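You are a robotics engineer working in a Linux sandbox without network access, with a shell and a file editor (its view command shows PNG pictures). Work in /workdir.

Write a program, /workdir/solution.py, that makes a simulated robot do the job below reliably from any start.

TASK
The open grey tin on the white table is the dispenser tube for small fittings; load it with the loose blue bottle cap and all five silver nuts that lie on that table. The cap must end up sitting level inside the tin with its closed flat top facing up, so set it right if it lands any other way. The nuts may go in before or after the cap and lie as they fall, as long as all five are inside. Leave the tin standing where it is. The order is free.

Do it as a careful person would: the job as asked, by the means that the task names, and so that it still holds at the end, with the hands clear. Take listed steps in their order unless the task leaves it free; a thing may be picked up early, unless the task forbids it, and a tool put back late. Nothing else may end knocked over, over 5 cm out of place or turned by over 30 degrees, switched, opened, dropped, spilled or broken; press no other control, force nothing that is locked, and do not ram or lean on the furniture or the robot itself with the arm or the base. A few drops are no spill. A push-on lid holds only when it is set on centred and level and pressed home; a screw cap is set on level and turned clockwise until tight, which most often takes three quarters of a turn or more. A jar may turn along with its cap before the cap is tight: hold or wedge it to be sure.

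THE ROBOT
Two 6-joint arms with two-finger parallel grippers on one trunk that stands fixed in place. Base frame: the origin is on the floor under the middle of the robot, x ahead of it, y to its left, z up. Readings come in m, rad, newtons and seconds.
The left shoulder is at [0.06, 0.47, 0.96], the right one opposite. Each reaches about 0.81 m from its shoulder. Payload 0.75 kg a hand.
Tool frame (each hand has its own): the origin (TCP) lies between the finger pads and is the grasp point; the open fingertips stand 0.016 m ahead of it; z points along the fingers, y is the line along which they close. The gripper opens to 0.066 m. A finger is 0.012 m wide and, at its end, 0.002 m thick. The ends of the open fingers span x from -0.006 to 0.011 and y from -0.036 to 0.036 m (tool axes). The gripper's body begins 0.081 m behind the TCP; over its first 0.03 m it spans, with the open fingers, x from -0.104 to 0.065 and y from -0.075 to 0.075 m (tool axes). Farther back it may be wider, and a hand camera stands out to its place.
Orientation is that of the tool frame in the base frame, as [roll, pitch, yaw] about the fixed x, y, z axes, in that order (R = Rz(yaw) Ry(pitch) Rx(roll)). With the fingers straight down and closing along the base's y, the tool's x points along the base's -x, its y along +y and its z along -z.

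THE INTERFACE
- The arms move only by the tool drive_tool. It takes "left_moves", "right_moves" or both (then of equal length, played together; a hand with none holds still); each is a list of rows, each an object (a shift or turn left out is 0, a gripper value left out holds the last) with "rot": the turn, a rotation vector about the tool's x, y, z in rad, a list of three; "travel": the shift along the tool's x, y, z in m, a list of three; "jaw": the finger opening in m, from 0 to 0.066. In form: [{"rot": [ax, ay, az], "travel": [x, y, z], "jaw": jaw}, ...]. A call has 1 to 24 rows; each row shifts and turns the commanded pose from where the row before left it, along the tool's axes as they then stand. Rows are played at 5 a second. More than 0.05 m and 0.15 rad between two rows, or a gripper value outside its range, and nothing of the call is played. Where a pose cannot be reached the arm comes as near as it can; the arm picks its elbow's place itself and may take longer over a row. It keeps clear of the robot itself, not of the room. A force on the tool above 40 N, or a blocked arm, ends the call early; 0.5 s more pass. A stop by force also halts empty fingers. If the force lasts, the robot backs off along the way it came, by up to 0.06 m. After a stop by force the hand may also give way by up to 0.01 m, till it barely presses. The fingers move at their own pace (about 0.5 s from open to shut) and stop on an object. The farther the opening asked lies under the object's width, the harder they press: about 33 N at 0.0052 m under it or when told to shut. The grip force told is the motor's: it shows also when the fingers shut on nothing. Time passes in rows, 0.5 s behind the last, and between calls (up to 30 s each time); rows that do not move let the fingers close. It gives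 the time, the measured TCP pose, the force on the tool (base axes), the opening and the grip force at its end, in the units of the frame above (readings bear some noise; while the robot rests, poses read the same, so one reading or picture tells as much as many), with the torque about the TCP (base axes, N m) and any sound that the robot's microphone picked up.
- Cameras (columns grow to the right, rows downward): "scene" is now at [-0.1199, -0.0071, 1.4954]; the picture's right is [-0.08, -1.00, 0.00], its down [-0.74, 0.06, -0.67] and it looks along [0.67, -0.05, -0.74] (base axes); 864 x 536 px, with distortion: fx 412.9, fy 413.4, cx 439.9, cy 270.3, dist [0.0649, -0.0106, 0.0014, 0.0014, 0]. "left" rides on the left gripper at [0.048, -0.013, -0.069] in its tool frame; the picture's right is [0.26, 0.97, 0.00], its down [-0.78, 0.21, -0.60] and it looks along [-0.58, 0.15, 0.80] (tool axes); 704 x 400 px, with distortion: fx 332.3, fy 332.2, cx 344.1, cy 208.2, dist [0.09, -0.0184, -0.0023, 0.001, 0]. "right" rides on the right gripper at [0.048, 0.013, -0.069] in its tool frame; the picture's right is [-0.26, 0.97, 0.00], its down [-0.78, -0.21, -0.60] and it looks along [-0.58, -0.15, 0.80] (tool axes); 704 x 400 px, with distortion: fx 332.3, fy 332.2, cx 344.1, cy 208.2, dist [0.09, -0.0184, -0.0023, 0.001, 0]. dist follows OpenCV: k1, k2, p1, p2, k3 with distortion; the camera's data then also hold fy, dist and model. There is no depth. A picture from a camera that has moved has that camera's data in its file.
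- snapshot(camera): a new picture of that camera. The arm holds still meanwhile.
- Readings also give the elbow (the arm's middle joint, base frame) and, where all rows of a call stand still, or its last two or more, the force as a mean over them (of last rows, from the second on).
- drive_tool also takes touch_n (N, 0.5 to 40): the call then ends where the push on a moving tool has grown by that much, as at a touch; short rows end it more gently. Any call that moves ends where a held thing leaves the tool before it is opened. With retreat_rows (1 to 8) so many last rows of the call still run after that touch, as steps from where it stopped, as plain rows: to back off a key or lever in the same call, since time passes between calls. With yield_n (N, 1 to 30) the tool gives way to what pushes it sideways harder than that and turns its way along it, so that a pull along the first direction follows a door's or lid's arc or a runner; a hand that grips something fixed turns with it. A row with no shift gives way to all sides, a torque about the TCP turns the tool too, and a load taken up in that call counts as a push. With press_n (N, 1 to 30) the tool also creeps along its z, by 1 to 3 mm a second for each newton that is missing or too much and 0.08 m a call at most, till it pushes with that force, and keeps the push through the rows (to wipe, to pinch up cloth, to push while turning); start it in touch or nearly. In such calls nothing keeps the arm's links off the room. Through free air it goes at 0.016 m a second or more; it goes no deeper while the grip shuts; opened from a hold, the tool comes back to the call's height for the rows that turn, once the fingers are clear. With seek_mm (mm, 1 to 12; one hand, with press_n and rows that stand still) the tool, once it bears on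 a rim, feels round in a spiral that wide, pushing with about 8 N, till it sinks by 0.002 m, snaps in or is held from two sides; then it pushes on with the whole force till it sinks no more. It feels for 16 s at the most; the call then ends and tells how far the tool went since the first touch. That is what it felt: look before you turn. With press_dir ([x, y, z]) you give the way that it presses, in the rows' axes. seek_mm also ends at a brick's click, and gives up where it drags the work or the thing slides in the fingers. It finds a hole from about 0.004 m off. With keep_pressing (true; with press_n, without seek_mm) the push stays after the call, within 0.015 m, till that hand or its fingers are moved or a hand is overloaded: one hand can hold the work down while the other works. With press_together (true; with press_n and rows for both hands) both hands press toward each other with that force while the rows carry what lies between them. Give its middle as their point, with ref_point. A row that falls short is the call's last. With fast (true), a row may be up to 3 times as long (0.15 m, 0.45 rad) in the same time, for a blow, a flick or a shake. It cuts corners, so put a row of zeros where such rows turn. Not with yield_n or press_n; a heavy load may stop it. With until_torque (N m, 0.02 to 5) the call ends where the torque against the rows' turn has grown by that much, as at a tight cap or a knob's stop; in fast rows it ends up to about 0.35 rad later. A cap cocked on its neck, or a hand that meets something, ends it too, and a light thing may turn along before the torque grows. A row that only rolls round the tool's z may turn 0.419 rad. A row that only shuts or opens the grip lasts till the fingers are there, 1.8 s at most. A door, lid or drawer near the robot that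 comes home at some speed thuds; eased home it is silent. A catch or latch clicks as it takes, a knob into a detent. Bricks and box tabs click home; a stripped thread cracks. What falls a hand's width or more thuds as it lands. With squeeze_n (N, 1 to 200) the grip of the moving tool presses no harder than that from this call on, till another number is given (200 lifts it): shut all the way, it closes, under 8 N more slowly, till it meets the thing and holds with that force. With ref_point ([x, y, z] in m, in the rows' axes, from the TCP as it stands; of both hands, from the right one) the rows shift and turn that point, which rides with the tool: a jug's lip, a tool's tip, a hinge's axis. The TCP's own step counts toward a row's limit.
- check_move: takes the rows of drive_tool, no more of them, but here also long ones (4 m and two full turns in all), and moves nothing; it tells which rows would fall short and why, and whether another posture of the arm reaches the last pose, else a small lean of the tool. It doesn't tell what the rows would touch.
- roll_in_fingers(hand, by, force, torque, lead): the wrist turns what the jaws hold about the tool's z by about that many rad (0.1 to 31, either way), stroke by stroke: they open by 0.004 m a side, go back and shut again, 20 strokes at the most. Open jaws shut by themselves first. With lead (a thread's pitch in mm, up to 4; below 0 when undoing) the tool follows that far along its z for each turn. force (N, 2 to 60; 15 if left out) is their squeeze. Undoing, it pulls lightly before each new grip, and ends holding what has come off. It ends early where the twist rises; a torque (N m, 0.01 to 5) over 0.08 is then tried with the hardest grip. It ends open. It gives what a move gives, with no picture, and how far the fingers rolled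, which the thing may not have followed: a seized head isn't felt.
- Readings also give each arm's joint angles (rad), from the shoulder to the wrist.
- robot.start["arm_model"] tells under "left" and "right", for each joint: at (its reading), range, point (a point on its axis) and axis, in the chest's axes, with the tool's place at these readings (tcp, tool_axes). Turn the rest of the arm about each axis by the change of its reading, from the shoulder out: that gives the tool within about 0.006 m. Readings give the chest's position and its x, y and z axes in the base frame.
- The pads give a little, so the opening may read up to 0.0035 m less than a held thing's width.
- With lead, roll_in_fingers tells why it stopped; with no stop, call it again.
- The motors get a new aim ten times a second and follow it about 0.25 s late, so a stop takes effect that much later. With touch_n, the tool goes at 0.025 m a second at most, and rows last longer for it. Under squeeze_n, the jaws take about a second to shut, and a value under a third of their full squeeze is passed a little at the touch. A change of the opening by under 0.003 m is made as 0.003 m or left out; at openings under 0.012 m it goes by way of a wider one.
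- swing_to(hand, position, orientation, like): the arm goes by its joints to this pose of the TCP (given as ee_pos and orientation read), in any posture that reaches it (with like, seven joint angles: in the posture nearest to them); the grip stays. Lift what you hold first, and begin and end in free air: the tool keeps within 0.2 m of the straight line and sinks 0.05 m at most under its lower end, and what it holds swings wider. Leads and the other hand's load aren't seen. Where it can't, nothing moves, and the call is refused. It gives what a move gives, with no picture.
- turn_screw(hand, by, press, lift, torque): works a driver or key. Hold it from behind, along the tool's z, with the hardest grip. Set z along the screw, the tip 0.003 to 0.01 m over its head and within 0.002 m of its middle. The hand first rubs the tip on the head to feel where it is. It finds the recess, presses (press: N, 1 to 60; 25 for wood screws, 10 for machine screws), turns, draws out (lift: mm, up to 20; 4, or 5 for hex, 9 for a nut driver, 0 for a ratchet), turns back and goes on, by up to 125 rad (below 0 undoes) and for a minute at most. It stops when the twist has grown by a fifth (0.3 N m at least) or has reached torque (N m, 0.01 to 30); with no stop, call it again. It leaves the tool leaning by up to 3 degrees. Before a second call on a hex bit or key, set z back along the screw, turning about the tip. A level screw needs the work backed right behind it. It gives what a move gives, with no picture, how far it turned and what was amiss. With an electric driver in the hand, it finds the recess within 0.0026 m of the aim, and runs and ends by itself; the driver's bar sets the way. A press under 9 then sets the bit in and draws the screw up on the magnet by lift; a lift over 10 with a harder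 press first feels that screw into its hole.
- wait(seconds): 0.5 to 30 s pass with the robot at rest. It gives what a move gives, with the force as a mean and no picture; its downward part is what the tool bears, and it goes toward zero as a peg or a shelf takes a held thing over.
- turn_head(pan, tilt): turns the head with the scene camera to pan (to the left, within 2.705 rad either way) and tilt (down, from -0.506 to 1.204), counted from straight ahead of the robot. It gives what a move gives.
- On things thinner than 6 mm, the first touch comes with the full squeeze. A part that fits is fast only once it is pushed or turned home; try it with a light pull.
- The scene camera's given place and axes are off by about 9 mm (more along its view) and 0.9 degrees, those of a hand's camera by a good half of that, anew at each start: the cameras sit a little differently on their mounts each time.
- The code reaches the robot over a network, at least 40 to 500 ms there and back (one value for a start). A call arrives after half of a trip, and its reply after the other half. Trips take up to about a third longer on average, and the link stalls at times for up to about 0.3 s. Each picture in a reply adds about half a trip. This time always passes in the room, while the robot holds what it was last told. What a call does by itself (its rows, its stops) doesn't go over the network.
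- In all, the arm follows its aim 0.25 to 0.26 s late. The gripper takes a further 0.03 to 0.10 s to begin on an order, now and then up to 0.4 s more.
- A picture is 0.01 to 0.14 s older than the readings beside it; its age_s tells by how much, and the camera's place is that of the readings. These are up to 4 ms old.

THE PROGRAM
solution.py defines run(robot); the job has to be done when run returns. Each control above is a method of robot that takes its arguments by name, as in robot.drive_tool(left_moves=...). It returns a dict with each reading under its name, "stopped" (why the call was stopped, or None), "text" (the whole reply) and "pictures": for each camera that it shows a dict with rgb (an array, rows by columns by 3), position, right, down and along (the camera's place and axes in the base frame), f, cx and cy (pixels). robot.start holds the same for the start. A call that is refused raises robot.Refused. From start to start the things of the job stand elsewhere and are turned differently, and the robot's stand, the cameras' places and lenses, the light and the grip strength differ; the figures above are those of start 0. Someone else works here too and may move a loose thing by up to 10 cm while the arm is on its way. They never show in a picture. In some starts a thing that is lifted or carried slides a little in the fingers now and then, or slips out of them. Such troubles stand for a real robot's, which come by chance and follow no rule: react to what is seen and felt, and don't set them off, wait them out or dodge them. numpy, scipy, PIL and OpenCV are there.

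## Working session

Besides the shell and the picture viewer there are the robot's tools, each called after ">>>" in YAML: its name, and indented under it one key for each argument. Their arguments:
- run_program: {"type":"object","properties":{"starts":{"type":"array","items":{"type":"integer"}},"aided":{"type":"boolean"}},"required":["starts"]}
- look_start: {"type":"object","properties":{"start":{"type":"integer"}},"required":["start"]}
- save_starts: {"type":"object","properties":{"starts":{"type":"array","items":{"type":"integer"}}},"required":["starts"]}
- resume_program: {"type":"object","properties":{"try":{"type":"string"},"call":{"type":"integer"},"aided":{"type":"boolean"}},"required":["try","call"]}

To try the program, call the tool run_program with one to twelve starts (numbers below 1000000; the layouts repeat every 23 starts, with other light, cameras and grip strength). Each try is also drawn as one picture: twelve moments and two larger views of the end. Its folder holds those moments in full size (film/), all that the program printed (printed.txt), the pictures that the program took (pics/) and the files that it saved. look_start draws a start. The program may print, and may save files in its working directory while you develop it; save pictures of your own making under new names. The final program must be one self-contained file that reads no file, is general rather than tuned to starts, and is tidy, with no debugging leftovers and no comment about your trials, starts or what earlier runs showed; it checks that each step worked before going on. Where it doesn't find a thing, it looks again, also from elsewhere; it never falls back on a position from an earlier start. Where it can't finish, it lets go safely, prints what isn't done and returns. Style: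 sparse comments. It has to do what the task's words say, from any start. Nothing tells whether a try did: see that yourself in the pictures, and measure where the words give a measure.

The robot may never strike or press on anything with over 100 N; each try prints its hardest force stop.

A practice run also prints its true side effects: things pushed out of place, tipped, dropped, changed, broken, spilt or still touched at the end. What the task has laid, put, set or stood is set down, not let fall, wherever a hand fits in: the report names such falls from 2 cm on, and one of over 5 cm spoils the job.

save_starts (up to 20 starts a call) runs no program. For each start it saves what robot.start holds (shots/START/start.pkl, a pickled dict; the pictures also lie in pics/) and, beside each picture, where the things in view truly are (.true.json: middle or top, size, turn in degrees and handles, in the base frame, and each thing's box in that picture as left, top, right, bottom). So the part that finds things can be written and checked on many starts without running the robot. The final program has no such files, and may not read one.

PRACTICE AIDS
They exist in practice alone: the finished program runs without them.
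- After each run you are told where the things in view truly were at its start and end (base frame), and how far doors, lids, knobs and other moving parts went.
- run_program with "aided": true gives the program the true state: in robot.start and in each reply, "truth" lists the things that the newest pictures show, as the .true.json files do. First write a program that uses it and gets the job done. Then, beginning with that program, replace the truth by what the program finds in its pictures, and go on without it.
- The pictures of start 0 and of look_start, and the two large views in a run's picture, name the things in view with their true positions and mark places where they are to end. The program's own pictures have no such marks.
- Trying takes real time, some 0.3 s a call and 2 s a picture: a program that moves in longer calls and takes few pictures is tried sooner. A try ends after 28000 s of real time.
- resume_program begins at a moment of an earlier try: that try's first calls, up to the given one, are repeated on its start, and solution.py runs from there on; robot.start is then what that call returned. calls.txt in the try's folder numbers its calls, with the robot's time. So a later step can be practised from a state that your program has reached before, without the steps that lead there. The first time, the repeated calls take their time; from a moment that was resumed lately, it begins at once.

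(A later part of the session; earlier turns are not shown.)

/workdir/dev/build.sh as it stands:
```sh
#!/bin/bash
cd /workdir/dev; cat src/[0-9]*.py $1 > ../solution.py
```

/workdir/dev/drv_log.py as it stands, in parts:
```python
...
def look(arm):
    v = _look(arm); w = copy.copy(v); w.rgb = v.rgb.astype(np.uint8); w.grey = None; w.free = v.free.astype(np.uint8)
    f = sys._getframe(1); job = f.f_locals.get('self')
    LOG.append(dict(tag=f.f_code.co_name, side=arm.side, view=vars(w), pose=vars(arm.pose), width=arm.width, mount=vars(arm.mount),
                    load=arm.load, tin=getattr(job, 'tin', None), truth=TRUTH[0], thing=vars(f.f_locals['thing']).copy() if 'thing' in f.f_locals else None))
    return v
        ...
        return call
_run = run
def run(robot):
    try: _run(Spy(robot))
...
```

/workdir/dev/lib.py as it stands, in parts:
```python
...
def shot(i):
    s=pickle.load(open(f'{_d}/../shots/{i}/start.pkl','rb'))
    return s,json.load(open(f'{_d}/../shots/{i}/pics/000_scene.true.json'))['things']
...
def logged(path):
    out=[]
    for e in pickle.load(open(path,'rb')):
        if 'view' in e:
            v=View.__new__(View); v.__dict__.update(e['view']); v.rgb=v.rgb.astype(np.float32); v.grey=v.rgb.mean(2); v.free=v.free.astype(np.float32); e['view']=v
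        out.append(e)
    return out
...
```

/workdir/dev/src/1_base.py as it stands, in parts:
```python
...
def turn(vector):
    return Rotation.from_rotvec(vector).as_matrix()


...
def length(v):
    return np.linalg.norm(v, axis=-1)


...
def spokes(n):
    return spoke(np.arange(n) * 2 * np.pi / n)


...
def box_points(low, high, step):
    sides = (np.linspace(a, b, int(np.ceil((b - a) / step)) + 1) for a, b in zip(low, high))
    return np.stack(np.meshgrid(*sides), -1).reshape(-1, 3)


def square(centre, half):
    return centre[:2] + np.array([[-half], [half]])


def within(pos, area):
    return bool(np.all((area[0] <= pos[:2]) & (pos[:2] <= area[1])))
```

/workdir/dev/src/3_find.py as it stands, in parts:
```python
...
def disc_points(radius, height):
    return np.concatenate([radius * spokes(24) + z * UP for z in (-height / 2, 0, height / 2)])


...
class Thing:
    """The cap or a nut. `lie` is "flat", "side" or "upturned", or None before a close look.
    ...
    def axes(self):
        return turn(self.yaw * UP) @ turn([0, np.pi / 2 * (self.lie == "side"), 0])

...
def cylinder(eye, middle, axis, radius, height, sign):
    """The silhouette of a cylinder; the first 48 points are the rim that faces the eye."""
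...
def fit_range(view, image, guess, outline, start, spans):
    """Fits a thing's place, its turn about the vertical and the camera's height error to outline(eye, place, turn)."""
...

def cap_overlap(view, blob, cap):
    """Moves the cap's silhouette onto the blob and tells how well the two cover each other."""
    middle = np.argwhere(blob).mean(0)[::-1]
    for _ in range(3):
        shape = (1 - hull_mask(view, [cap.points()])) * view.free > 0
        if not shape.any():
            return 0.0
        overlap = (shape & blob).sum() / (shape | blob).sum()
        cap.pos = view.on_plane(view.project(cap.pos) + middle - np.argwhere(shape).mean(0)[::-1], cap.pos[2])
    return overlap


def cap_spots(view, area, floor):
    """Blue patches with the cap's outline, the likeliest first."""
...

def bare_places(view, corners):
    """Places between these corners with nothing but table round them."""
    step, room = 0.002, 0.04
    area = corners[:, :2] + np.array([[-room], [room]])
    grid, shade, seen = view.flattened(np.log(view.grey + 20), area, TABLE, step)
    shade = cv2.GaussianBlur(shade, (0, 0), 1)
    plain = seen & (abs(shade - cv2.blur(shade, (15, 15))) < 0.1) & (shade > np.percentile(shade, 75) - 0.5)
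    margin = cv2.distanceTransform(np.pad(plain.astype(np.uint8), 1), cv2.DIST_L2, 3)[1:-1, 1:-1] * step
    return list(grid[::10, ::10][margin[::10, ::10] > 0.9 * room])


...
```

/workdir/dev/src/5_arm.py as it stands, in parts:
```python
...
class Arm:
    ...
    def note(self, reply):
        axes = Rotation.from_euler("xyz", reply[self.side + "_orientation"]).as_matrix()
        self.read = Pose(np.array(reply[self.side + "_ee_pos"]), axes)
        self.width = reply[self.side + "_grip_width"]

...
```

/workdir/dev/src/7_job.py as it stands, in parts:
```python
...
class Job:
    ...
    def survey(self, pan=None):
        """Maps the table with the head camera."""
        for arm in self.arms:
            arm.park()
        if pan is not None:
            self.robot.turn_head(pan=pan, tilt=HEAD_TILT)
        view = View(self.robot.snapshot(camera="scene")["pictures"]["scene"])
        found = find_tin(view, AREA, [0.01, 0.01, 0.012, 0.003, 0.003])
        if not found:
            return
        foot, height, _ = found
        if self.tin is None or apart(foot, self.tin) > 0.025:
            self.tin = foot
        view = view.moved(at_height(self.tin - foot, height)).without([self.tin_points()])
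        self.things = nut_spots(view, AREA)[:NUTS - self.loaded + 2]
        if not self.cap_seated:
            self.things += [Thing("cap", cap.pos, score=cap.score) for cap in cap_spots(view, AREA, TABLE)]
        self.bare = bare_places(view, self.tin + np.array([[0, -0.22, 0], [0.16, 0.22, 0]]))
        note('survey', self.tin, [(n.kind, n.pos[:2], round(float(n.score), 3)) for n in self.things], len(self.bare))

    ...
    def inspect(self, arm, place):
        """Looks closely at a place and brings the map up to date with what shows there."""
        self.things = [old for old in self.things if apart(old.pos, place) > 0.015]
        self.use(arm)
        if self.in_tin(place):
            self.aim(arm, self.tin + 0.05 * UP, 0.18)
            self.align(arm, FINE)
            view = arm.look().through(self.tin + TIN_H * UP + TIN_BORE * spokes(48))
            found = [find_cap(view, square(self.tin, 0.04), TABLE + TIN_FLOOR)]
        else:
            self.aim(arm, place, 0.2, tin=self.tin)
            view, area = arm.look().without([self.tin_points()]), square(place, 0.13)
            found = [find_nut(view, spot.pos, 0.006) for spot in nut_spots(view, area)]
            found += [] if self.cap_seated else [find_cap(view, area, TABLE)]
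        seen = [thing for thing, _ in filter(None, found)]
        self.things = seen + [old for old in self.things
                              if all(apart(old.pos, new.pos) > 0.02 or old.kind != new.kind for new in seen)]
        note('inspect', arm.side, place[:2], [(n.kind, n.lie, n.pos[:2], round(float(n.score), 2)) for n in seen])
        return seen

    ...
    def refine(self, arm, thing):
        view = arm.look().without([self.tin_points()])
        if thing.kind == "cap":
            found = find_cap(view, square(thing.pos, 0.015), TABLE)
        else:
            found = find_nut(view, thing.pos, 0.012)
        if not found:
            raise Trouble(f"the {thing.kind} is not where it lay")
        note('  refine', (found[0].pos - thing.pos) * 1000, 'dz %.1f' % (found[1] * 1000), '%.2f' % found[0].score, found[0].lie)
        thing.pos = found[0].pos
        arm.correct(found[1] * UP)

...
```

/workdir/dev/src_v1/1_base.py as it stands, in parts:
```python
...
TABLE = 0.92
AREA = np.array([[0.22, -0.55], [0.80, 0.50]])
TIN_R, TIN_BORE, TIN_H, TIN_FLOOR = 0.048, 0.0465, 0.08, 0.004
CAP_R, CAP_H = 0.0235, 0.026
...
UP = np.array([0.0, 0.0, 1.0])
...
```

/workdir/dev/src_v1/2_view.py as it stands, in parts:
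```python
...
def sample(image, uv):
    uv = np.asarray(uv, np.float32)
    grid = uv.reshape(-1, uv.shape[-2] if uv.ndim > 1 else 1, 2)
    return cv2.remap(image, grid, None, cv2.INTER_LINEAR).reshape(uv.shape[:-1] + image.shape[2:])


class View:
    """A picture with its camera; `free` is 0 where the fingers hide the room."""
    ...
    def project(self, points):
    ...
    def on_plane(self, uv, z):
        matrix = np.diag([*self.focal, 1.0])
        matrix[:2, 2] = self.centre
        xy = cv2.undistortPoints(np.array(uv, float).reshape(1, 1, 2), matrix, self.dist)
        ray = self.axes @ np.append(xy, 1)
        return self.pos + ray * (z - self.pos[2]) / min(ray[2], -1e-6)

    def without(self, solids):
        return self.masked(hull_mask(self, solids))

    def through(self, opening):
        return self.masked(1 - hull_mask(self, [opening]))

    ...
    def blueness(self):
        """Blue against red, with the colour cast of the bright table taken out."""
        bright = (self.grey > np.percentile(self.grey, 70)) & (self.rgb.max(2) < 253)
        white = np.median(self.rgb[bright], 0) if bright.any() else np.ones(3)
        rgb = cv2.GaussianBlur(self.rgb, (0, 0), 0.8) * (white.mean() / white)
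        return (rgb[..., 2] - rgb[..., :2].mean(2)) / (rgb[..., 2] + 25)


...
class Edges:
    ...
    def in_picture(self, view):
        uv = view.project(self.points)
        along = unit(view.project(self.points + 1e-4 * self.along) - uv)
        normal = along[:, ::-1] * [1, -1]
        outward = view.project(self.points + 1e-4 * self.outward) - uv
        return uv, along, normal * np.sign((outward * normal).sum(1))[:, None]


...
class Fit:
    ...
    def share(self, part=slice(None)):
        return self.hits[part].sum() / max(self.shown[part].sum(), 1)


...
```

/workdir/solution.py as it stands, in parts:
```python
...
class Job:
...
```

View /workdir/dev/z.png

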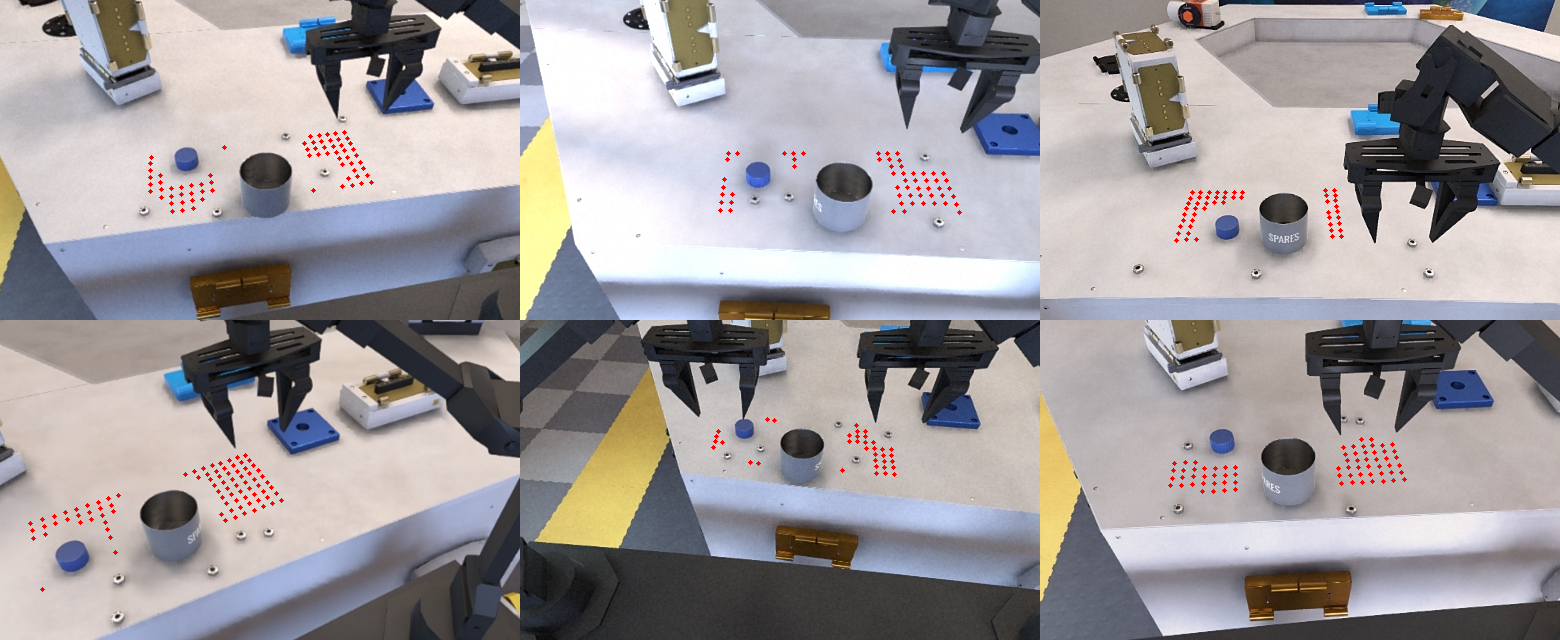

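View /workdir/dev/z2.png

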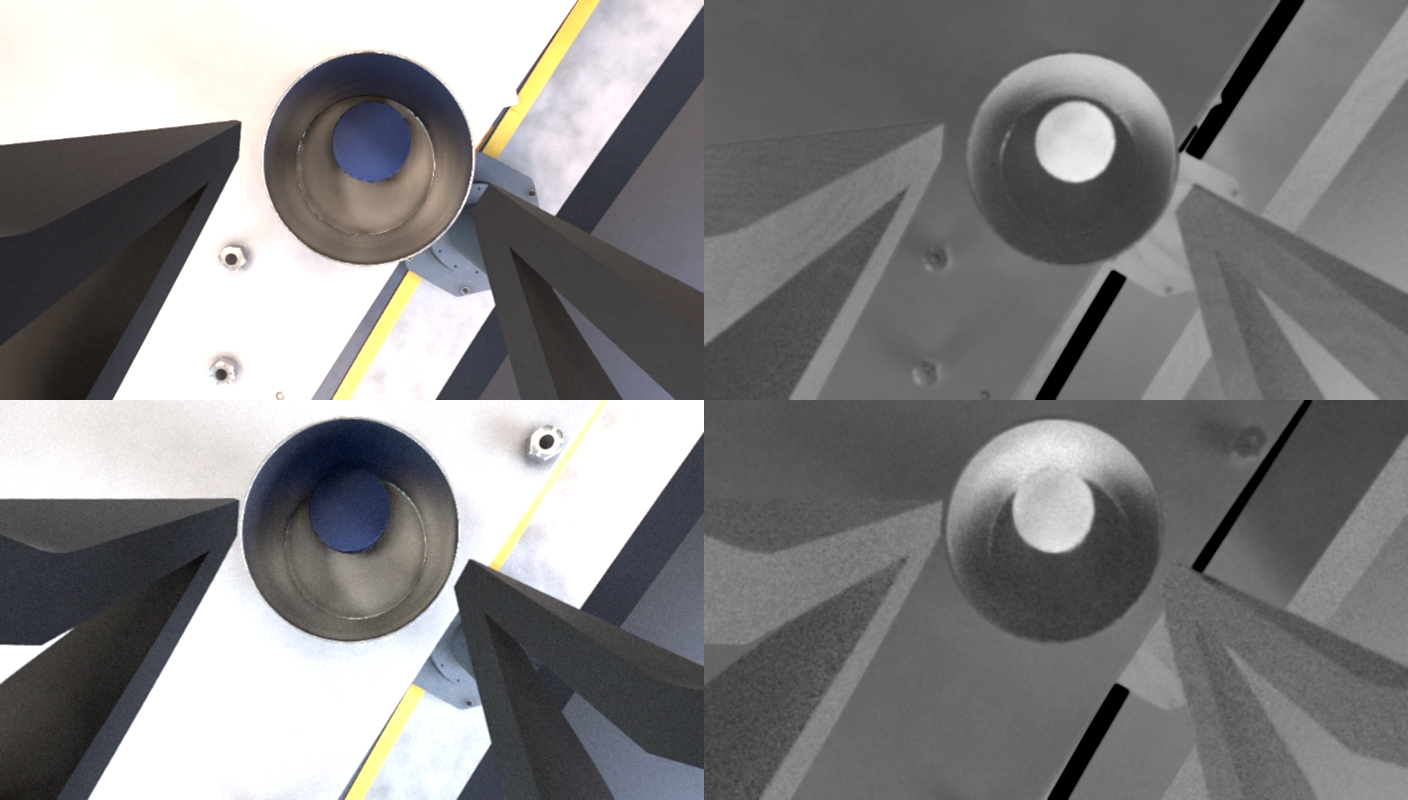

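```bash
cd /workdir/dev
python - <<'E'
s=open('src/3_find.py').read()
a=s.index('def cap_overlap('); b=s.index('def bare_places')
s=s[:a]+'''def cap_spots(view, area):
    """Blue patches of about the cap's size, the roundest first."""
    blue = ((view.blueness() > 0.27) * view.free).astype(np.uint8)
    spots = []
    for contour in cv2.findContours(blue, cv2.RETR_EXTERNAL, cv2.CHAIN_APPROX_NONE)[0]:
        centre, radius = cv2.minEnclosingCircle(contour)
        pos = view.on_plane(centre, TABLE + CAP_H / 2)
        size = radius * length(pos - view.pos) / view.focal[0] / CAP_R
        if 0.7 < size < 1.8 and within(pos, area):
            spots.append(Thing("cap", pos, score=cv2.contourArea(contour) / np.pi / radius ** 2))
    return sorted((spot for spot in spots if spot.score > 0.3), key=lambda spot: -spot.score)


def cap_outline(eye, place, axis):
    return cylinder(eye, place, axis, CAP_R, CAP_H, -1)


def match_cap(view, blue, cap, reach):
    """Shifts the cap to where its outline borders the blue best, and scores that."""
    shifts = box_points((-reach, -reach, 0), (reach, reach, 0), 0.0015)
    outline = cap_outline(view.pos, cap.pos, cap.axes[:, 2])
    uv, along, normal = outline.in_picture(view)
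    stretch = outline.shown * length(view.project(outline.points + 1e-3 * outline.along) - uv)
    uv = uv + (view.project(cap.pos + shifts) - view.project(cap.pos))[:, None]
    across = normal * 0.0015 * view.focal[0] / length(view.pos - cap.pos)
    weight = stretch * (sample(view.free, uv) > 0.99)
    contrast = np.tanh((sample(blue, uv - across) - sample(blue, uv + across)) / 0.15)
    score = (weight * contrast).sum(1) / np.maximum(weight.sum(1), 0.6 * stretch.sum())
    return replace(cap, pos=cap.pos + shifts[score.argmax()], score=score.max())


def find_cap(view, guess, reach, floor):
    """The cap within reach of the guess, and the camera's height error, or None."""
    blue, uv = view.blueness(), view.project(guess)
    caps = [Thing("cap", view.on_plane(uv, floor + CAP_H / 2), "flat")]
    caps += [Thing("cap", view.on_plane(uv, floor + CAP_R), "side", yaw) for yaw in np.radians(np.arange(0, 180, 10))]
    cap = max((match_cap(view, blue, cap, reach) for cap in caps), key=lambda cap: cap.score)
    span = np.clip(0.003 * view.focal[0] / length(view.pos - cap.pos), 2, 10)
    fit, seen, cap.pos = fit_range(view, 150 * blue, cap.pos,
                                   lambda eye, place, spin: cap_outline(eye, place, turn(spin * UP) @ cap.axes[:, 2]),
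                                   np.zeros(4), np.round(np.geomspace(span, 2, 4)))
    cap.yaw += fit.x[3]
    note('    cap', cap.lie, '%.2f %.2f' % (cap.score, fit.share()), fit.hits.sum())
    if cap.score < 0.45 or fit.share() < 0.5 or fit.hits.sum() < 20:
        return None
    return cap, fit.x[2]


'''+s[b:]
open('src/3_find.py','w').write(s)
def sub(path, a, b, n=1):
    s=open(path).read(); assert a in s, (path,a); open(path,'w').write(s.replace(a,b,n))
sub('src/7_job.py','[Thing("cap", cap.pos, score=cap.score) for cap in cap_spots(view, AREA, TABLE)]','cap_spots(view, AREA)')
sub('src/7_job.py','find_cap(view, square(self.tin, 0.04), TABLE + TIN_FLOOR)','find_cap(view, self.tin + CAP_R * UP, 0.03, TABLE + TIN_FLOOR)')
sub('src/7_job.py','''            found += [] if self.cap_seated else [find_cap(view, area, TABLE)]
''','''            if not self.cap_seated:
                found += [find_cap(view, spot.pos, 0.015, TABLE) for spot in cap_spots(view, area)]
''')
sub('src/7_job.py','find_cap(view, square(thing.pos, 0.015), TABLE)','find_cap(view, thing.pos, 0.015, TABLE)')
E
echo 'def note(*a): print(*a)' >> lib.py
cat > t1.py <<'E'
from lib import *
np.set_printoptions(precision=3)
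for i in range(0,40):
    s,t=shot(i); v=View(s['pictures']['scene'])
    c=[x['centre'] for x in t if x['name']=='cap']
    print(i,c,[(x.pos[:2],round(x.score,2)) for x in cap_spots(v,AREA)])
L=logged('../runs/009_start3/log.pkl')+logged('../runs/009_start0/log.pkl')
for e in L:
    v=e['view']; tin=e['tin']
    if e['tag']=='load':
        print('tin',find_cap(v.through(tin + TIN_H * UP + TIN_BORE * spokes(48)),tin+CAP_R*UP,0.03,TABLE+TIN_FLOOR))
    if e['tag']=='refine' and e['thing']['kind']=='cap':
        print('refine',find_cap(v,e['thing']['pos'],0.015,TABLE))
    if e['tag']=='inspect':
        for s in cap_spots(v.without([tin+TIN_H/2*UP+disc_points(TIN_R,TIN_H)]),AREA): print('inspect',s.pos,s.score,find_cap(v,s.pos,0.015,TABLE))
E
time python t1.py
```

```text
0 [[0.53, 0.09, 0.933]] [(array([0.532, 0.1  ]), 0.87)]
1 [[0.44, 0.106, 0.933]] [(array([0.43 , 0.108]), 0.83)]
2 [[0.54, 0.136, 0.933]] [(array([0.524, 0.141]), 0.77)]
3 [[0.49, 0.166, 0.933]] [(array([0.483, 0.17 ]), 0.87), (array([ 0.658, -0.316]), 0.43)]
4 [[0.49, 0.035, 0.933]] [(array([0.485, 0.026]), 0.84)]
5 [[0.54, 0.154, 0.933]] [(array([0.538, 0.15 ]), 0.85)]
6 [[0.49, 0.104, 0.933]] [(array([0.495, 0.095]), 0.88)]
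7 [[0.44, 0.039, 0.933]] [(array([0.452, 0.049]), 0.89)]
8 [[0.49, 0.1, 0.933]] [(array([0.485, 0.122]), 0.85)]
9 [[0.44, 0.121, 0.933]] [(array([0.435, 0.124]), 0.82)]
10 [[0.44, 0.039, 0.933]] [(array([0.416, 0.025]), 0.86)]
11 [[0.44, 0.204, 0.933]] [(array([0.439, 0.203]), 0.84)]
12 [[0.44, 0.096, 0.933]] [(array([0.43, 0.11]), 0.86)]
13 [[0.44, 0.197, 0.933]] [(array([0.417, 0.197]), 0.87)]
14 [[0.49, 0.221, 0.933]] [(array([0.466, 0.215]), 0.86)]
15 [[0.49, 0.164, 0.933]] [(array([0.485, 0.163]), 0.87)]
16 [[0.54, 0.121, 0.933]] [(array([0.552, 0.138]), 0.83), (array([ 0.654, -0.461]), 0.63)]
17 [[0.54, 0.147, 0.933]] [(array([0.526, 0.14 ]), 0.85), (array([ 0.63 , -0.437]), 0.63)]
18 [[0.44, 0.258, 0.933]] [(array([0.425, 0.273]), 0.75)]
19 [[0.44, 0.167, 0.933]] [(array([0.433, 0.152]), 0.86), (array([ 0.583, -0.331]), 0.43)]
20 [[0.54, 0.125, 0.933]] [(array([0.518, 0.141]), 0.84)]
21 [[0.49, 0.215, 0.933]] [(array([0.49 , 0.211]), 0.87)]
22 [[0.511, 0.14, 0.933]] [(array([0.521, 0.134]), 0.87)]
23 [[0.53, 0.09, 0.933]] [(array([0.527, 0.073]), 0.84), (array([ 0.685, -0.416]), 0.51)]
24 [[0.44, 0.106, 0.933]] [(array([0.444, 0.119]), 0.87)]
25 [[0.54, 0.136, 0.933]] [(array([0.544, 0.129]), 0.77)]
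26 [[0.49, 0.166, 0.933]] [(array([0.471, 0.164]), 0.84)]
27 [[0.49, 0.035, 0.933]] [(array([0.507, 0.026]), 0.86)]
28 [[0.54, 0.154, 0.933]] [(array([0.527, 0.148]), 0.77)]
29 [[0.49, 0.104, 0.933]] [(array([0.49 , 0.113]), 0.86)]
30 [[0.44, 0.039, 0.933]] [(array([0.424, 0.033]), 0.88), (array([ 0.594, -0.45 ]), 0.5)]
31 [[0.49, 0.1, 0.933]] [(array([0.489, 0.099]), 0.87)]
32 [[0.44, 0.121, 0.933]] [(array([0.436, 0.118]), 0.88)]
33 [[0.44, 0.039, 0.933]] [(array([0.431, 0.028]), 0.87)]
34 [[0.44, 0.204, 0.933]] [(array([0.472, 0.218]), 0.84)]
35 [[0.44, 0.096, 0.933]] [(array([0.437, 0.1  ]), 0.87)]
36 [[0.44, 0.197, 0.933]] [(array([0.429, 0.197]), 0.87)]
37 [[0.49, 0.221, 0.933]] [(array([0.482, 0.217]), 0.9)]
38 [[0.49, 0.164, 0.933]] [(array([0.481, 0.159]), 0.85)]
39 [[0.54, 0.121, 0.933]] [(array([0.53 , 0.138]), 0.84)]
    cap flat 0.97 0.97 93
inspect [0.479 0.167 0.933] 0.9101274261501119 (Thing(kind='cap', pos=array([0.48 , 0.167, 0.933]), lie='flat', yaw=np.float64(0.0), score=np.float64(0.9727138315857439)), np.float64(0.0002937587904991929))
    cap flat 0.98 0.86 83
refine (Thing(kind='cap', pos=array([0.48 , 0.166, 0.933]), lie='flat', yaw=np.float64(0.0), score=np.float64(0.9783991780866972)), np.float64(0.0003745505269895419))
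    cap flat 0.98 0.81 78
refine (Thing(kind='cap', pos=array([0.481, 0.165, 0.933]), lie='flat', yaw=np.float64(0.0), score=np.float64(0.9811251163332605)), np.float64(-0.0004917368386154833))
    cap flat 0.96 1.00 48
tin (Thing(kind='cap', pos=array([0.38 , 0.002, 0.937]), lie='flat', yaw=np.float64(0.0), score=np.float64(0.9590127380043971)), np.float64(0.0017397346730566548))
    cap side 0.34 0.88 23
inspect [ 0.557 -0.306  0.933] 0.4118868776908923 None
    cap flat 0.97 1.00 48
inspect [0.531 0.093 0.933] 0.9456180160503125 (Thing(kind='cap', pos=array([0.531, 0.094, 0.933]), lie='flat', yaw=np.float64(0.0), score=np.float64(0.9699471203231314)), np.float64(0.0004063923537412303))
    cap flat 0.98 0.79 76
refine (Thing(kind='cap', pos=array([0.533, 0.096, 0.933]), lie='flat', yaw=np.float64(0.0), score=np.float64(0.9757040115018347)), np.float64(0.0014593955582373663))
    cap flat 0.98 0.77 74
refine (Thing(kind='cap', pos=array([0.533, 0.096, 0.933]), lie='flat', yaw=np.float64(0.0), score=np.float64(0.9750785584623403)), np.float64(-0.0006175482050510698))
    cap flat 0.66 0.78 75
tin (Thing(kind='cap', pos=array([ 0.415, -0.047,  0.937]), lie='flat', yaw=np.float64(0.0), score=np.float64(0.6553304052826602)), np.float64(0.0001020286716847725))
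real	0m4.391s
user	0m3.816s
sys	0m0.657s
```

```bash
cd /workdir/dev
python - <<'E'
s=open('drv_log.py').read()
s=s.replace("LOG.append(dict(tag=f.f_code.co_name,","LOG.append(dict(tag=f.f_code.co_name, caller=f.f_back.f_code.co_name,")
s=s.replace("_run = run\n","""_release = Job.release
def release(self, jaw):
    thing = self.held[1]; self.held[0].look(); _release(self, jaw)
Job.release = release
_run = run
""")
open('drv_log.py','w').write(s)
E
./build.sh drv_log.py; python -c "import ast;ast.parse(open('/workdir/solution.py').read())"
```

```text
(no output)
```

>>> run_program:
  starts: [4,16,7,10,1,2]
  aided: true

```text
start 4: the program ran to its end; ended at 209 s after 182 calls; force stops 0; side effects: none; picture: runs/010_start4/film.png
truly, at the start (base frame, m): cap middle [0.49, 0.035, 0.933], turned -90.0 degrees; tin top [0.359, -0.109, 0.924], turned 3.0 degrees; nut middle [0.372, 0.122, 0.924], turned -137.0 degrees; spares tin middle [0.359, -0.109, 0.96], turned 3.0 degrees; nut middle [0.529, -0.19, 0.924], turned 128.0 degrees; nut middle [0.401, -0.241, 0.924], turned -138.0 degrees; nut middle [0.341, -0.012, 0.924], turned 36.0 degrees; nut middle [0.563, -0.336, 0.924], turned -153.0 degrees
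truly, at the end (base frame, m): cap middle [0.371, -0.093, 0.937], turned -85.0 degrees; nut middle [0.357, -0.122, 0.928], turned -136.0 degrees; spares tin middle [0.357, -0.109, 0.96], turned 2.0 degrees; nut middle [0.364, -0.109, 0.954], turned -133.0 degrees; nut middle [0.353, -0.096, 0.958], turned -131.0 degrees; square adapter plate middle [0.623, -0.502, 0.929], turned -92.0 degrees
truly, parts that move: front dock contact block slides from 0 (shut) to 3 (open) mm: -0 at the start, -0 to -0 on the way, -0 at the end; corner dock lock pin slides from 0 (shut) to 26 (open) mm: 0 at the start, 0 to 0 on the way, 0 at the end; corner dock contact block slides from 0 (shut) to 3 (open) mm: 2 at the start, 2 to 2 on the way, 2 at the end
Trying again: the tin is not where it stood.
Trying again: the tin is not where it stood.
Trying again: the tin is not where it stood.
solution.py:913: RuntimeWarning: invalid value encountered in arccos
  lean, twist = np.arccos(-grasp.axes[2, 2]), arm.joints(arm.as_read(pose))[5]
True 5 0

start 16: the program ran to its end; ended at 272 s after 162 calls; force stops 0; side effects: none; picture: runs/010_start16/film.png
truly, at the start (base frame, m): cap middle [0.54, 0.121, 0.933], turned -90.0 degrees; nut middle [0.42, 0.055, 0.924], turned -161.0 degrees; spares tin middle [0.518, 0.003, 0.96], turned -90.0 degrees; nut middle [0.651, -0.214, 0.924], turned -11.0 degrees; nut middle [0.492, -0.254, 0.924], turned -158.0 degrees; nut middle [0.441, 0.274, 0.924], turned 118.0 degrees; nut middle [0.414, -0.264, 0.924], turned 83.0 degrees
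truly, at the end (base frame, m): cap middle [0.532, -0.009, 0.937], turned -91.0 degrees; spares tin middle [0.519, 0.005, 0.96], turned -84.0 degrees; nut middle [0.547, -0.008, 0.954], turned 82.0 degrees; front dock contact block middle [0.66, -0.591, 0.984], slid to -0.0 (shut 0.0, open 0.003); front dock lock pin middle [0.642, -0.681, 0.985], slid to 0.0 (shut 0.0, open 0.026); square adapter plate middle [0.673, -0.416, 0.929], turned -92.0 degrees
truly, parts that move: front dock contact block slides from 0 (shut) to 3 (open) mm: -0 at the start, -0 to -0 on the way, -0 at the end; front dock lock pin slides from 0 (shut) to 26 (open) mm: 0 at the start, 0 to 0 on the way, 0 at the end; corner dock lock pin slides from 0 (shut) to 26 (open) mm: 0 at the start, 0 to 0 on the way, 0 at the end
Trying again: the nut is not where it lay.
solution.py:913: RuntimeWarning: invalid value encountered in arccos
  lean, twist = np.arccos(-grasp.axes[2, 2]), arm.joints(arm.as_read(pose))[5]
True 5 0

start 7: the program ran to its end; ended at 448 s after 309 calls; force stops 0; side effects: none; picture: runs/010_start7/film.png
truly, at the start (base frame, m): cap middle [0.44, 0.039, 0.933], turned -90.0 degrees; tin top [0.358, -0.113, 0.924], turned -178.0 degrees; nut middle [0.381, 0.043, 0.924], turned -109.0 degrees; spares tin middle [0.358, -0.113, 0.96], turned -178.0 degrees; nut middle [0.442, -0.161, 0.924], turned -39.0 degrees; nut middle [0.33, -0.284, 0.924], turned -136.0 degrees; nut middle [0.389, -0.021, 0.924], turned 68.0 degrees; nut middle [0.501, -0.304, 0.924], turned 36.0 degrees
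truly, at the end (base frame, m): cap middle [0.372, -0.098, 0.937], turned -93.0 degrees; spares tin middle [0.358, -0.113, 0.96], turned -178.0 degrees; nut middle [0.36, -0.106, 0.954], turned 45.0 degrees; square adapter plate middle [0.573, -0.498, 0.929], turned -92.0 degrees; front dock contact block middle [0.56, -0.69, 0.984], slid to -0.0 (shut 0.0, open 0.003); front dock lock pin middle [0.542, -0.78, 0.985], slid to 0.0 (shut 0.0, open 0.026)
truly, parts that move: front dock contact block slides from 0 (shut) to 3 (open) mm: -0 at the start, -0 to -0 on the way, -0 at the end; front dock lock pin slides from 0 (shut) to 26 (open) mm: 0 at the start, 0 to 0 on the way, 0 at the end; corner dock lock pin slides from 0 (shut) to 26 (open) mm: 0 at the start, 0 to 0 on the way, 0 at the end; corner dock contact block slides from 0 (shut) to 3 (open) mm: 2 at the start, 2 to 2 on the way, 2 at the end
Trying again: the tin is not where it stood.
Trying again: the nut is not where it lay.
Trying again: the nut is not where it lay.
solution.py:913: RuntimeWarning: invalid value encountered in arccos
  lean, twist = np.arccos(-grasp.axes[2, 2]), arm.joints(arm.as_read(pose))[5]
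False 5 0

start 10: the program ran to its end; ended at 188 s after 161 calls; force stops 0; side effects: none; picture: runs/010_start10/film.png
truly, at the start (base frame, m): cap middle [0.44, 0.039, 0.933], turned -90.0 degrees; tin top [0.4, -0.128, 0.924], turned -40.0 degrees; nut middle [0.362, -0.018, 0.924], turned 100.0 degrees; spares tin middle [0.4, -0.128, 0.96], turned -40.0 degrees; nut middle [0.305, -0.16, 0.924], turned -11.0 degrees; nut middle [0.352, -0.235, 0.924], turned 152.0 degrees; nut middle [0.293, 0.0, 0.924], turned -172.0 degrees; nut middle [0.335, -0.282, 0.924], turned 112.0 degrees
truly, at the end (base frame, m): cap middle [0.413, -0.114, 0.937], turned -63.0 degrees; spares tin middle [0.4, -0.128, 0.96], turned -39.0 degrees; nut middle [0.395, -0.115, 0.958], turned 44.0 degrees; nut middle [0.408, -0.13, 0.954], turned 167.0 degrees; square adapter plate middle [0.573, -0.498, 0.929], turned -92.0 degrees; front dock contact block middle [0.56, -0.74, 0.984], slid to -0.0 (shut 0.0, open 0.003)
truly, parts that move: front dock contact block slides from 0 (shut) to 3 (open) mm: -0 at the start, -0 to -0 on the way, -0 at the end; corner dock lock pin slides from 0 (shut) to 26 (open) mm: 0 at the start, 0 to 0 on the way, 0 at the end; corner dock contact block slides from 0 (shut) to 3 (open) mm: 2 at the start, 2 to 2 on the way, 2 at the end
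Trying again: the tin is not where it stood.
solution.py:913: RuntimeWarning: invalid value encountered in arccos
  lean, twist = np.arccos(-grasp.axes[2, 2]), arm.joints(arm.as_read(pose))[5]
Trying again: the nut is not where it lay.
True 5 0

start 1: the program ran to its end; ended at 204 s after 152 calls; force stops 0; side effects: none; picture: runs/010_start1/film.png
truly, at the start (base frame, m): cap middle [0.44, 0.106, 0.933], turned -90.0 degrees; nut middle [0.318, 0.112, 0.924], turned -13.0 degrees; spares tin middle [0.378, -0.012, 0.96], turned 163.0 degrees; nut middle [0.554, -0.137, 0.924], turned -70.0 degrees; nut middle [0.423, -0.225, 0.924], turned 161.0 degrees; nut middle [0.348, 0.191, 0.924], turned 46.0 degrees; nut middle [0.416, -0.28, 0.924], turned 4.0 degrees; square adapter plate middle [0.573, -0.431, 0.929], turned -92.0 degrees; front dock contact block middle [0.56, -0.79, 0.984], slid to -0.0 (shut 0.0, open 0.003)
truly, at the end (base frame, m): cap middle [0.389, -0.025, 0.937], turned -105.0 degrees; tin top [0.378, -0.011, 0.924], turned 163.0 degrees; nut middle [0.396, -0.025, 0.954], turned 55.0 degrees; spares tin middle [0.378, -0.011, 0.96], turned 163.0 degrees; nut middle [0.377, -0.016, 0.954], turned 63.0 degrees; nut middle [0.407, 0.007, 0.928], turned -42.0 degrees; square adapter plate middle [0.573, -0.431, 0.929], turned -92.0 degrees
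truly, parts that move: front dock contact block slides from 0 (shut) to 3 (open) mm: -0 at the start, -0 to -0 on the way, -0 at the end; corner dock lock pin slides from 0 (shut) to 26 (open) mm: 0 at the start, 0 to 0 on the way, 0 at the end; corner dock contact block slides from 0 (shut) to 3 (open) mm: 2 at the start, 2 to 2 on the way, 2 at the end
solution.py:913: RuntimeWarning: invalid value encountered in arccos
  lean, twist = np.arccos(-grasp.axes[2, 2]), arm.joints(arm.as_read(pose))[5]
True 5 0

start 2: the program ran to its end; ended at 218 s after 165 calls; force stops 0; side effects: none; picture: runs/010_start2/film.png
truly, at the start (base frame, m): cap middle [0.54, 0.136, 0.933], turned -90.0 degrees; nut middle [0.41, -0.01, 0.924], turned -101.0 degrees; spares tin middle [0.416, 0.072, 0.96], turned -88.0 degrees; nut middle [0.579, -0.159, 0.924], turned -81.0 degrees; nut middle [0.524, -0.219, 0.924], turned 43.0 degrees; nut middle [0.48, 0.315, 0.924], turned -143.0 degrees; nut middle [0.46, -0.315, 0.924], turned -88.0 degrees
truly, at the end (base frame, m): cap middle [0.421, 0.055, 0.937], turned -99.0 degrees; tin top [0.416, 0.071, 0.924], turned -88.0 degrees; nut middle [0.45, 0.078, 0.933], turned 50.0 degrees; spares tin middle [0.416, 0.071, 0.96], turned -88.0 degrees; nut middle [0.416, 0.087, 0.932], turned -42.0 degrees; nut middle [0.435, 0.086, 0.933], turned 141.0 degrees; nut middle [0.435, 0.1, 0.928], turned -55.0 degrees; front dock contact block middle [0.66, -0.591, 0.984], slid to -0.0 (shut 0.0, open 0.003); front dock lock pin middle [0.642, -0.681, 0.985], slid to 0.0 (shut 0.0, open 0.026)
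truly, parts that move: front dock lock pin slides from 0 (shut) to 26 (open) mm: 0 at the start, 0 to 0 on the way, 0 at the end; front dock contact block slides from 0 (shut) to 3 (open) mm: -0 at the start, -0 to -0 on the way, -0 at the end; corner dock lock pin slides from 0 (shut) to 26 (open) mm: 0 at the start, 0 to 0 on the way, 0 at the end; corner dock contact block slides from 0 (shut) to 3 (open) mm: 2 at the start, 2 to 2 on the way, 2 at the end
solution.py:913: RuntimeWarning: invalid value encountered in arccos
  lean, twist = np.arccos(-grasp.axes[2, 2]), arm.joints(arm.as_read(pose))[5]
Trying again: the nut is not where it lay.
True 5 0
```

```bash
cd /workdir/runs; for s in 4 7; do echo == $s; cut -c1-260 010_start$s/log.txt | head -90; done
```

```text
== 4
survey [ 0.363 -0.119  0.92 ] [('nut', array([ 0.407, -0.254]), 0.087), ('nut', array([0.374, 0.114]), 0.081), ('nut', array([ 0.345, -0.022]), 0.074), ('nut', array([ 0.538, -0.202]), 0.04), ('nut', array([ 0.574, -0.352]), 0.026), ('nut', array([ 0.709, -0.4
TROUBLE the tin is not where it stood
survey [ 0.363 -0.119  0.92 ] [('nut', array([ 0.407, -0.254]), 0.089), ('nut', array([0.374, 0.114]), 0.083), ('nut', array([ 0.345, -0.022]), 0.064), ('nut', array([ 0.538, -0.202]), 0.04), ('nut', array([ 0.573, -0.351]), 0.03), ('nut', array([ 0.709, -0.46
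  align right [-8.063 14.347  0.   ] dz 0.3 [-2.059  1.534  0.   ]
    cap flat 0.92 1.00 96
inspect right [0.489 0.026] [('nut', 'flat', array([0.375, 0.109]), 0.94), ('cap', 'flat', array([0.494, 0.024]), 0.92)]
 pick right cap flat [0.494 0.024 0.933] pitch 30 into tin
    cap flat 0.97 0.86 83
  refine [2.792 0.466 0.   ] dz -1.8 0.97 flat
    cap flat 0.97 0.79 76
  refine [-0.291  0.055  0.   ] dz -0.8 0.97 flat
  at [ 0.33   0.932 -0.435]
  grip 0.0458
  deliver right height 33 lean 30
  align right [ 1.814 -2.067  0.   ] dz -1.9 [ 0.054 -0.033  0.   ]
  at [-0.09   0.319 -0.063] 0.0453
TROUBLE the tin is not where it stood
survey [ 0.363 -0.119  0.92 ] [('nut', array([ 0.407, -0.254]), 0.087), ('nut', array([0.374, 0.114]), 0.083), ('nut', array([ 0.345, -0.022]), 0.045), ('nut', array([ 0.537, -0.202]), 0.04), ('nut', array([ 0.573, -0.351]), 0.029), ('nut', array([ 0.709, -0.4
  align right [-1.171  1.381  0.   ] dz 3.4 [ 0.165 -0.195  0.   ]
    cap flat 0.56 0.60 58
inspect right [ 0.363 -0.119] [('cap', 'flat', array([ 0.375, -0.104]), 0.56)]
inspect right [ 0.407 -0.254] [('nut', 'flat', array([ 0.533, -0.199]), 0.98), ('nut', 'flat', array([ 0.406, -0.252]), 0.98)]
 pick right nut flat [ 0.406 -0.252  0.924] pitch -0 into tin
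  refine [ 0.88  -0.145  0.   ] dz -1.5 0.99 flat
  refine [0.076 0.223 0.   ] dz 0.4 0.99 flat
  at [ 0.504 -0.661  0.683]
  grip 0.0154
  deliver right height 45 lean 0
  align right [ 0.962 -0.487  0.   ] dz -0.4 [ 0.05  -0.011  0.   ]
  at [0.3   0.989 0.594] 0.0154
inspect right [ 0.533 -0.199] [('nut', 'flat', array([ 0.533, -0.201]), 1.0)]
 pick right nut flat [ 0.533 -0.201  0.924] pitch 5 into tin
  refine [-0.288  0.046  0.   ] dz -0.4 1.00 flat
  refine [-0.102  0.421  0.   ] dz -0.3 1.00 flat
  at [-0.573  0.378 -1.321]
  grip 0.0152
  deliver right height 45 lean 0
TROUBLE the tin is not where it stood
  set down [ 0.463 -0.299  0.925]
survey [ 0.363 -0.119  0.92 ] [('nut', array([0.375, 0.114]), 0.082), ('nut', array([ 0.467, -0.302]), 0.065), ('nut', array([ 0.345, -0.023]), 0.062), ('nut', array([ 0.573, -0.351]), 0.03), ('nut', array([ 0.709, -0.469]), 0.007), ('nut', array([0.775, 0.08 
  align left [-4.531  6.227  0.   ] dz 8.0 [-2.362  3.764  0.   ]
inspect left [0.375 0.114] [('nut', 'flat', array([0.377, 0.115]), 1.0)]
 pick left nut flat [0.377 0.115 0.924] pitch -0 into tin
  refine [1.539 1.942 0.   ] dz -5.5 1.00 flat
  refine [0.15  0.141 0.   ] dz -0.8 1.00 flat
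  at [0.817 0.852 0.352]
  grip 0.0154
  deliver left height 47 lean 42
  align left [-2.366  0.076  0.   ] dz 5.2 [-0.365  0.087  0.   ]
  at [-0.736 -0.339  0.225] 0.0152
inspect right [ 0.467 -0.302] [('nut', 'flat', array([ 0.464, -0.3  ]), 0.96), ('nut', 'flat', array([ 0.567, -0.345]), 0.99)]
 pick right nut flat [ 0.464 -0.3    0.924] pitch -0 into tin
  refine [ 0.15  -0.231  0.   ] dz 0.6 0.99 flat
  refine [-0.141  0.428  0.   ] dz 0.1 0.90 flat
  at [-0.137 -0.07   0.187]
  grip 0.0154
  deliver right height 45 lean 0
  align right [-1.606  0.486  0.   ] dz -0.0 [ 0.101 -0.032  0.   ]
  at [-0.358  0.214  1.652] 0.0154
inspect right [ 0.567 -0.345] [('nut', 'flat', array([ 0.57 , -0.349]), 1.0)]
 pick right nut flat [ 0.57  -0.349  0.924] pitch -0 into tin
  refine [ 0.265 -0.59   0.   ] dz 0.0 0.99 flat
  refine [-0.116  0.532  0.   ] dz 0.5 0.87 flat
  at [-0.891 -0.094 -1.242]
  grip 0.0154
  deliver right height 45 lean 0
  align right [-0.186  0.12   0.   ] dz -0.4 [ 0.018 -0.027  0.   ]
  at [ 0.002 -0.539 -1.297] 0.0154
inspect right [ 0.345 -0.023] [('nut', 'flat', array([ 0.344, -0.021]), 0.99)]
 pick right nut flat [ 0.344 -0.021  0.924] pitch -0 into tin
  refine [0.95  2.112 0.   ] dz -2.3 0.99 flat
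  refine [0.497 0.126 0.   ] dz 1.0 1.00 flat
  at [ 1.371  0.341 -0.176]
  grip 0.0154
  deliver right height 45 lean 0
  align right [-0.172  0.6    0.   ] dz 1.8 [ 0.066 -0.06   0.   ]
  at [ 0.779 -0.895  1.114] 0.0154
survey [ 0.363 -0.119  0.92 ] [('nut', array([ 0.711, -0.469]), 0.007), ('nut', array([0.777, 0.08 ]), 0.005)] 124
== 7
survey [ 0.361 -0.106  0.92 ] [('nut', array([ 0.337, -0.279]), 0.104), ('nut', array([0.388, 0.051]), 0.082), ('nut', array([ 0.397, -0.014]), 0.078), ('nut', array([ 0.51 , -0.298]), 0.072), ('nut', array([0.305, 0.249]), 0.026), ('nut', array([0.386, 0.379]
  align right [-3.588 -4.785  0.   ] dz 4.0 [2.451 2.744 0.   ]
    cap flat 0.97 1.00 48
inspect right [0.443 0.048] [('nut', 'flat', array([ 0.4  , -0.021]), 0.97), ('nut', 'flat', array([0.387, 0.042]), 0.96), ('cap', 'flat', array([0.446, 0.043]), 0.97)]
 pick right cap flat [0.446 0.043 0.933] pitch 30 into tin
    cap flat 0.98 0.86 83
  refine [-1.837  0.613  0.   ] dz 1.4 0.98 flat
    cap flat 0.98 0.82 79
  refine [0.72  0.683 0.   ] dz -0.8 0.98 flat
  at [-0.091  0.769 -0.01 ]
  grip 0.0457
  deliver right height 37 lean 30
  align right [ 2.758 -4.96   0.   ] dz -2.9 [ 0.061 -0.014  0.   ]
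  at [-0.1    0.471  1.858] 0.0457
  align right [-3.518  0.653  0.   ] dz -2.2 [ 0.019 -0.177  0.   ]
    cap flat 0.44 0.56 54
inspect right [ 0.361 -0.106] []
survey [ 0.361 -0.106  0.92 ] [('nut', array([ 0.337, -0.279]), 0.104), ('nut', array([0.388, 0.051]), 0.088), ('nut', array([ 0.397, -0.013]), 0.08), ('nut', array([ 0.51 , -0.298]), 0.073), ('nut', array([0.304, 0.25 ]), 0.026), ('nut', array([0.386, 0.38 ])
  align right [1.508 0.551 0.   ] dz -0.4 [-0.001 -0.957  0.   ]
    cap side 0.42 0.30 29
inspect right [ 0.361 -0.106] []
survey [ 0.361 -0.106  0.92 ] [('nut', array([ 0.337, -0.279]), 0.128), ('nut', array([ 0.396, -0.014]), 0.082), ('nut', array([0.388, 0.051]), 0.081), ('nut', array([ 0.51 , -0.298]), 0.063), ('nut', array([0.388, 0.379]), 0.025), ('nut', array([0.304, 0.25 ]
survey [ 0.361 -0.106  0.92 ] [('nut', array([ 0.337, -0.279]), 0.09), ('nut', array([0.389, 0.052]), 0.085), ('nut', array([ 0.395, -0.013]), 0.076), ('nut', array([ 0.511, -0.299]), 0.067), ('nut', array([0.385, 0.379]), 0.031), ('nut', array([0.304, 0.249])
survey [ 0.361 -0.106  0.92 ] [('nut', array([ 0.336, -0.279]), 0.102), ('nut', array([ 0.395, -0.014]), 0.086), ('nut', array([0.388, 0.051]), 0.084), ('nut', array([ 0.51 , -0.298]), 0.078), ('nut', array([0.724, 0.236]), 0.025), ('nut', array([0.304, 0.25 ]
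inspect right [ 0.451 -0.106] [('nut', 'flat', array([ 0.453, -0.154]), 0.99), ('nut', 'flat', array([ 0.389, -0.021]), 0.91)]
inspect right [ 0.361 -0.016] [('nut', 'flat', array([ 0.392, -0.009]), 0.97), ('nut', 'flat', array([0.377, 0.052]), 0.95)]
inspect right [ 0.271 -0.106] [('nut', 'flat', array([ 0.384, -0.003]), 0.92)]
inspect right [ 0.361 -0.196] [('nut', 'flat', array([ 0.34 , -0.277]), 0.98), ('nut', 'flat', array([ 0.441, -0.145]), 0.98)]
inspect right [ 0.34 -0.36] []
inspect right [ 0.46 -0.36] [('nut', 'flat', array([ 0.494, -0.29 ]), 0.99)]
inspect right [ 0.58 -0.36] []
inspect right [ 0.34  -0.216] [('nut', 'flat', array([ 0.338, -0.276]), 0.99), ('nut', 'flat', array([ 0.439, -0.144]), 0.96)]
inspect right [ 0.46  -0.216] [('nut', 'flat', array([ 0.437, -0.153]), 0.96)]
inspect right [ 0.58  -0.216] [('nut', 'flat', array([ 0.511, -0.304]), 0.99)]
inspect right [ 0.46  -0.072] [('nut', 'flat', array([ 0.456, -0.155]), 0.99), ('nut', 'flat', array([0.379, 0.039]), 0.81), ('nut', 'flat', array([ 0.392, -0.022]), 0.96)]
inspect right [ 0.58  -0.072] []
  align left [3.046 3.068 0.   ] dz 5.8 [-0.465 -2.064  0.   ]
inspect left [0.34  0.072] [('nut', 'flat', array([ 0.395, -0.015]), 0.98), ('nut', 'flat', array([0.384, 0.051]), 0.99)]
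inspect left [0.46  0.072] [('nut', 'flat', array([0.381, 0.045]), 0.99)]
inspect left [0.58  0.072] []
inspect left [0.34  0.216] []
inspect left [0.46  0.216] []
inspect left [0.58  0.216] []
inspect left [0.34 0.36] []
inspect left [0.46 0.36] []
inspect left [0.58 0.36] []
inspect left [0.381 0.045] [('nut', 'flat', array([0.381, 0.049]), 1.0), ('nut', 'flat', array([ 0.393, -0.016]), 0.99)]
 pick left nut flat [0.381 0.049 0.924] pitch 5 into tin
  refine [-2.736 -0.978  0.   ] dz -4.7 1.00 flat
  refine [-0.063 -0.225  0.   ] dz -1.4 1.00 flat
  at [0.041 0.595 0.457]
  grip 0.0155
  deliver left height 48 lean 42
TROUBLE the tin is not where it stood
  set down [0.361 0.094 0.925]
survey [ 0.361 -0.106  0.92 ] [('nut', array([ 0.336, -0.279]), 0.103), ('nut', array([ 0.395, -0.013]), 0.087), ('nut', array([0.372, 0.097]), 0.085), ('nut', array([ 0.51 , -0.298]), 0.069), ('nut', array([0.724, 0.236]), 0.025), ('nut', array([0.304, 0.25 ]
inspect right [ 0.336 -0.279] [('nut', 'flat', array([ 0.333, -0.277]), 0.98), ('nut', 'flat', array([ 0.432, -0.144]), 0.94)]
 pick right nut flat [ 0.333 -0.277  0.924] pitch -0 into tin
  refine [ 2.481 -3.183  0.   ] dz 0.0 0.98 flat
  refine [0.059 0.064 0.   ] dz 0.2 0.93 flat
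  at [ 0.644 -1.631  0.673]
  grip 0.0155
  deliver right height 45 lean 0
  align right [ 2.306 -3.476  0.   ] dz -0.5 [0.036 0.03  0.   ]
  at [-1.129 -0.03   0.462] 0.0155
inspect right [ 0.432 -0.144] [('nut', 'flat', array([ 0.439, -0.15 ]), 0.95)]
 pick right nut flat [ 0.439 -0.15   0.924] pitch -0 into tin
  refine [ 6.449 -1.403  0.   ] dz -0.6 0.62 flat
TROUBLE the nut is not where it lay
survey [ 0.361 -0.106  0.92 ] [('nut', array([ 0.395, -0.014]), 0.085), ('nut', array([0.372, 0.097]), 0.083), ('nut', array([ 0.51 , -0.298]), 0.078), ('nut', array([0.724, 0.236]), 0.024), ('nut', array([0.304, 0.25 ]), 0.022), ('nut', array([0.385, 0.379]),
inspect left [ 0.395 -0.014] [('nut', 'flat', array([ 0.388, -0.02 ]), 0.99), ('nut', 'flat', array([0.36 , 0.086]), 0.95)]
 pick left nut flat [ 0.388 -0.02   0.924] pitch 25 into tin
  refine [0.552 4.176 0.   ] dz 3.5 1.00 flat
TROUBLE the nut is not where it lay
survey [ 0.361 -0.106  0.92 ] [('nut', array([ 0.308, -0.014]), 0.087), ('nut', array([0.372, 0.097]), 0.084), ('nut', array([ 0.51 , -0.298]), 0.069), ('nut', array([0.724, 0.236]), 0.024), ('nut', array([0.304, 0.25 ]), 0.022), ('nut', array([0.385, 0.379]),
inspect right [ 0.308 -0.014] [('nut', 'flat', array([ 0.304, -0.009]), 0.99), ('nut', 'flat', array([0.355, 0.104]), 0.94)]
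 pick right nut flat [ 0.304 -0.009  0.924] pitch -0 into tin
  refine [ 2.482 -3.721  0.   ] dz -0.0 0.99 flat
  refine [-0.284 -0.345  0.   ] dz -0.1 0.96 flat
  at [ 0.581 -0.107 -0.682]
  grip 0.0155
  deliver right height 45 lean 0
  align right [0.059 1.513 0.   ] dz 1.8 [ 0.117 -0.045  0.   ]
  at [ 0.336 -0.252 -0.907] 0.0155
inspect left [0.355 0.104] [('nut', 'flat', array([0.365, 0.095]), 0.99)]
 pick left nut flat [0.365 0.095 0.924] pitch -0 into tin
  refine [-2.587 -2.01   0.   ] dz -4.6 1.00 flat
  refine [-0.336  0.277  0.   ] dz -0.0 0.97 flat
  at [ 0.623 -0.378 -1.191]
  grip 0.0155
```

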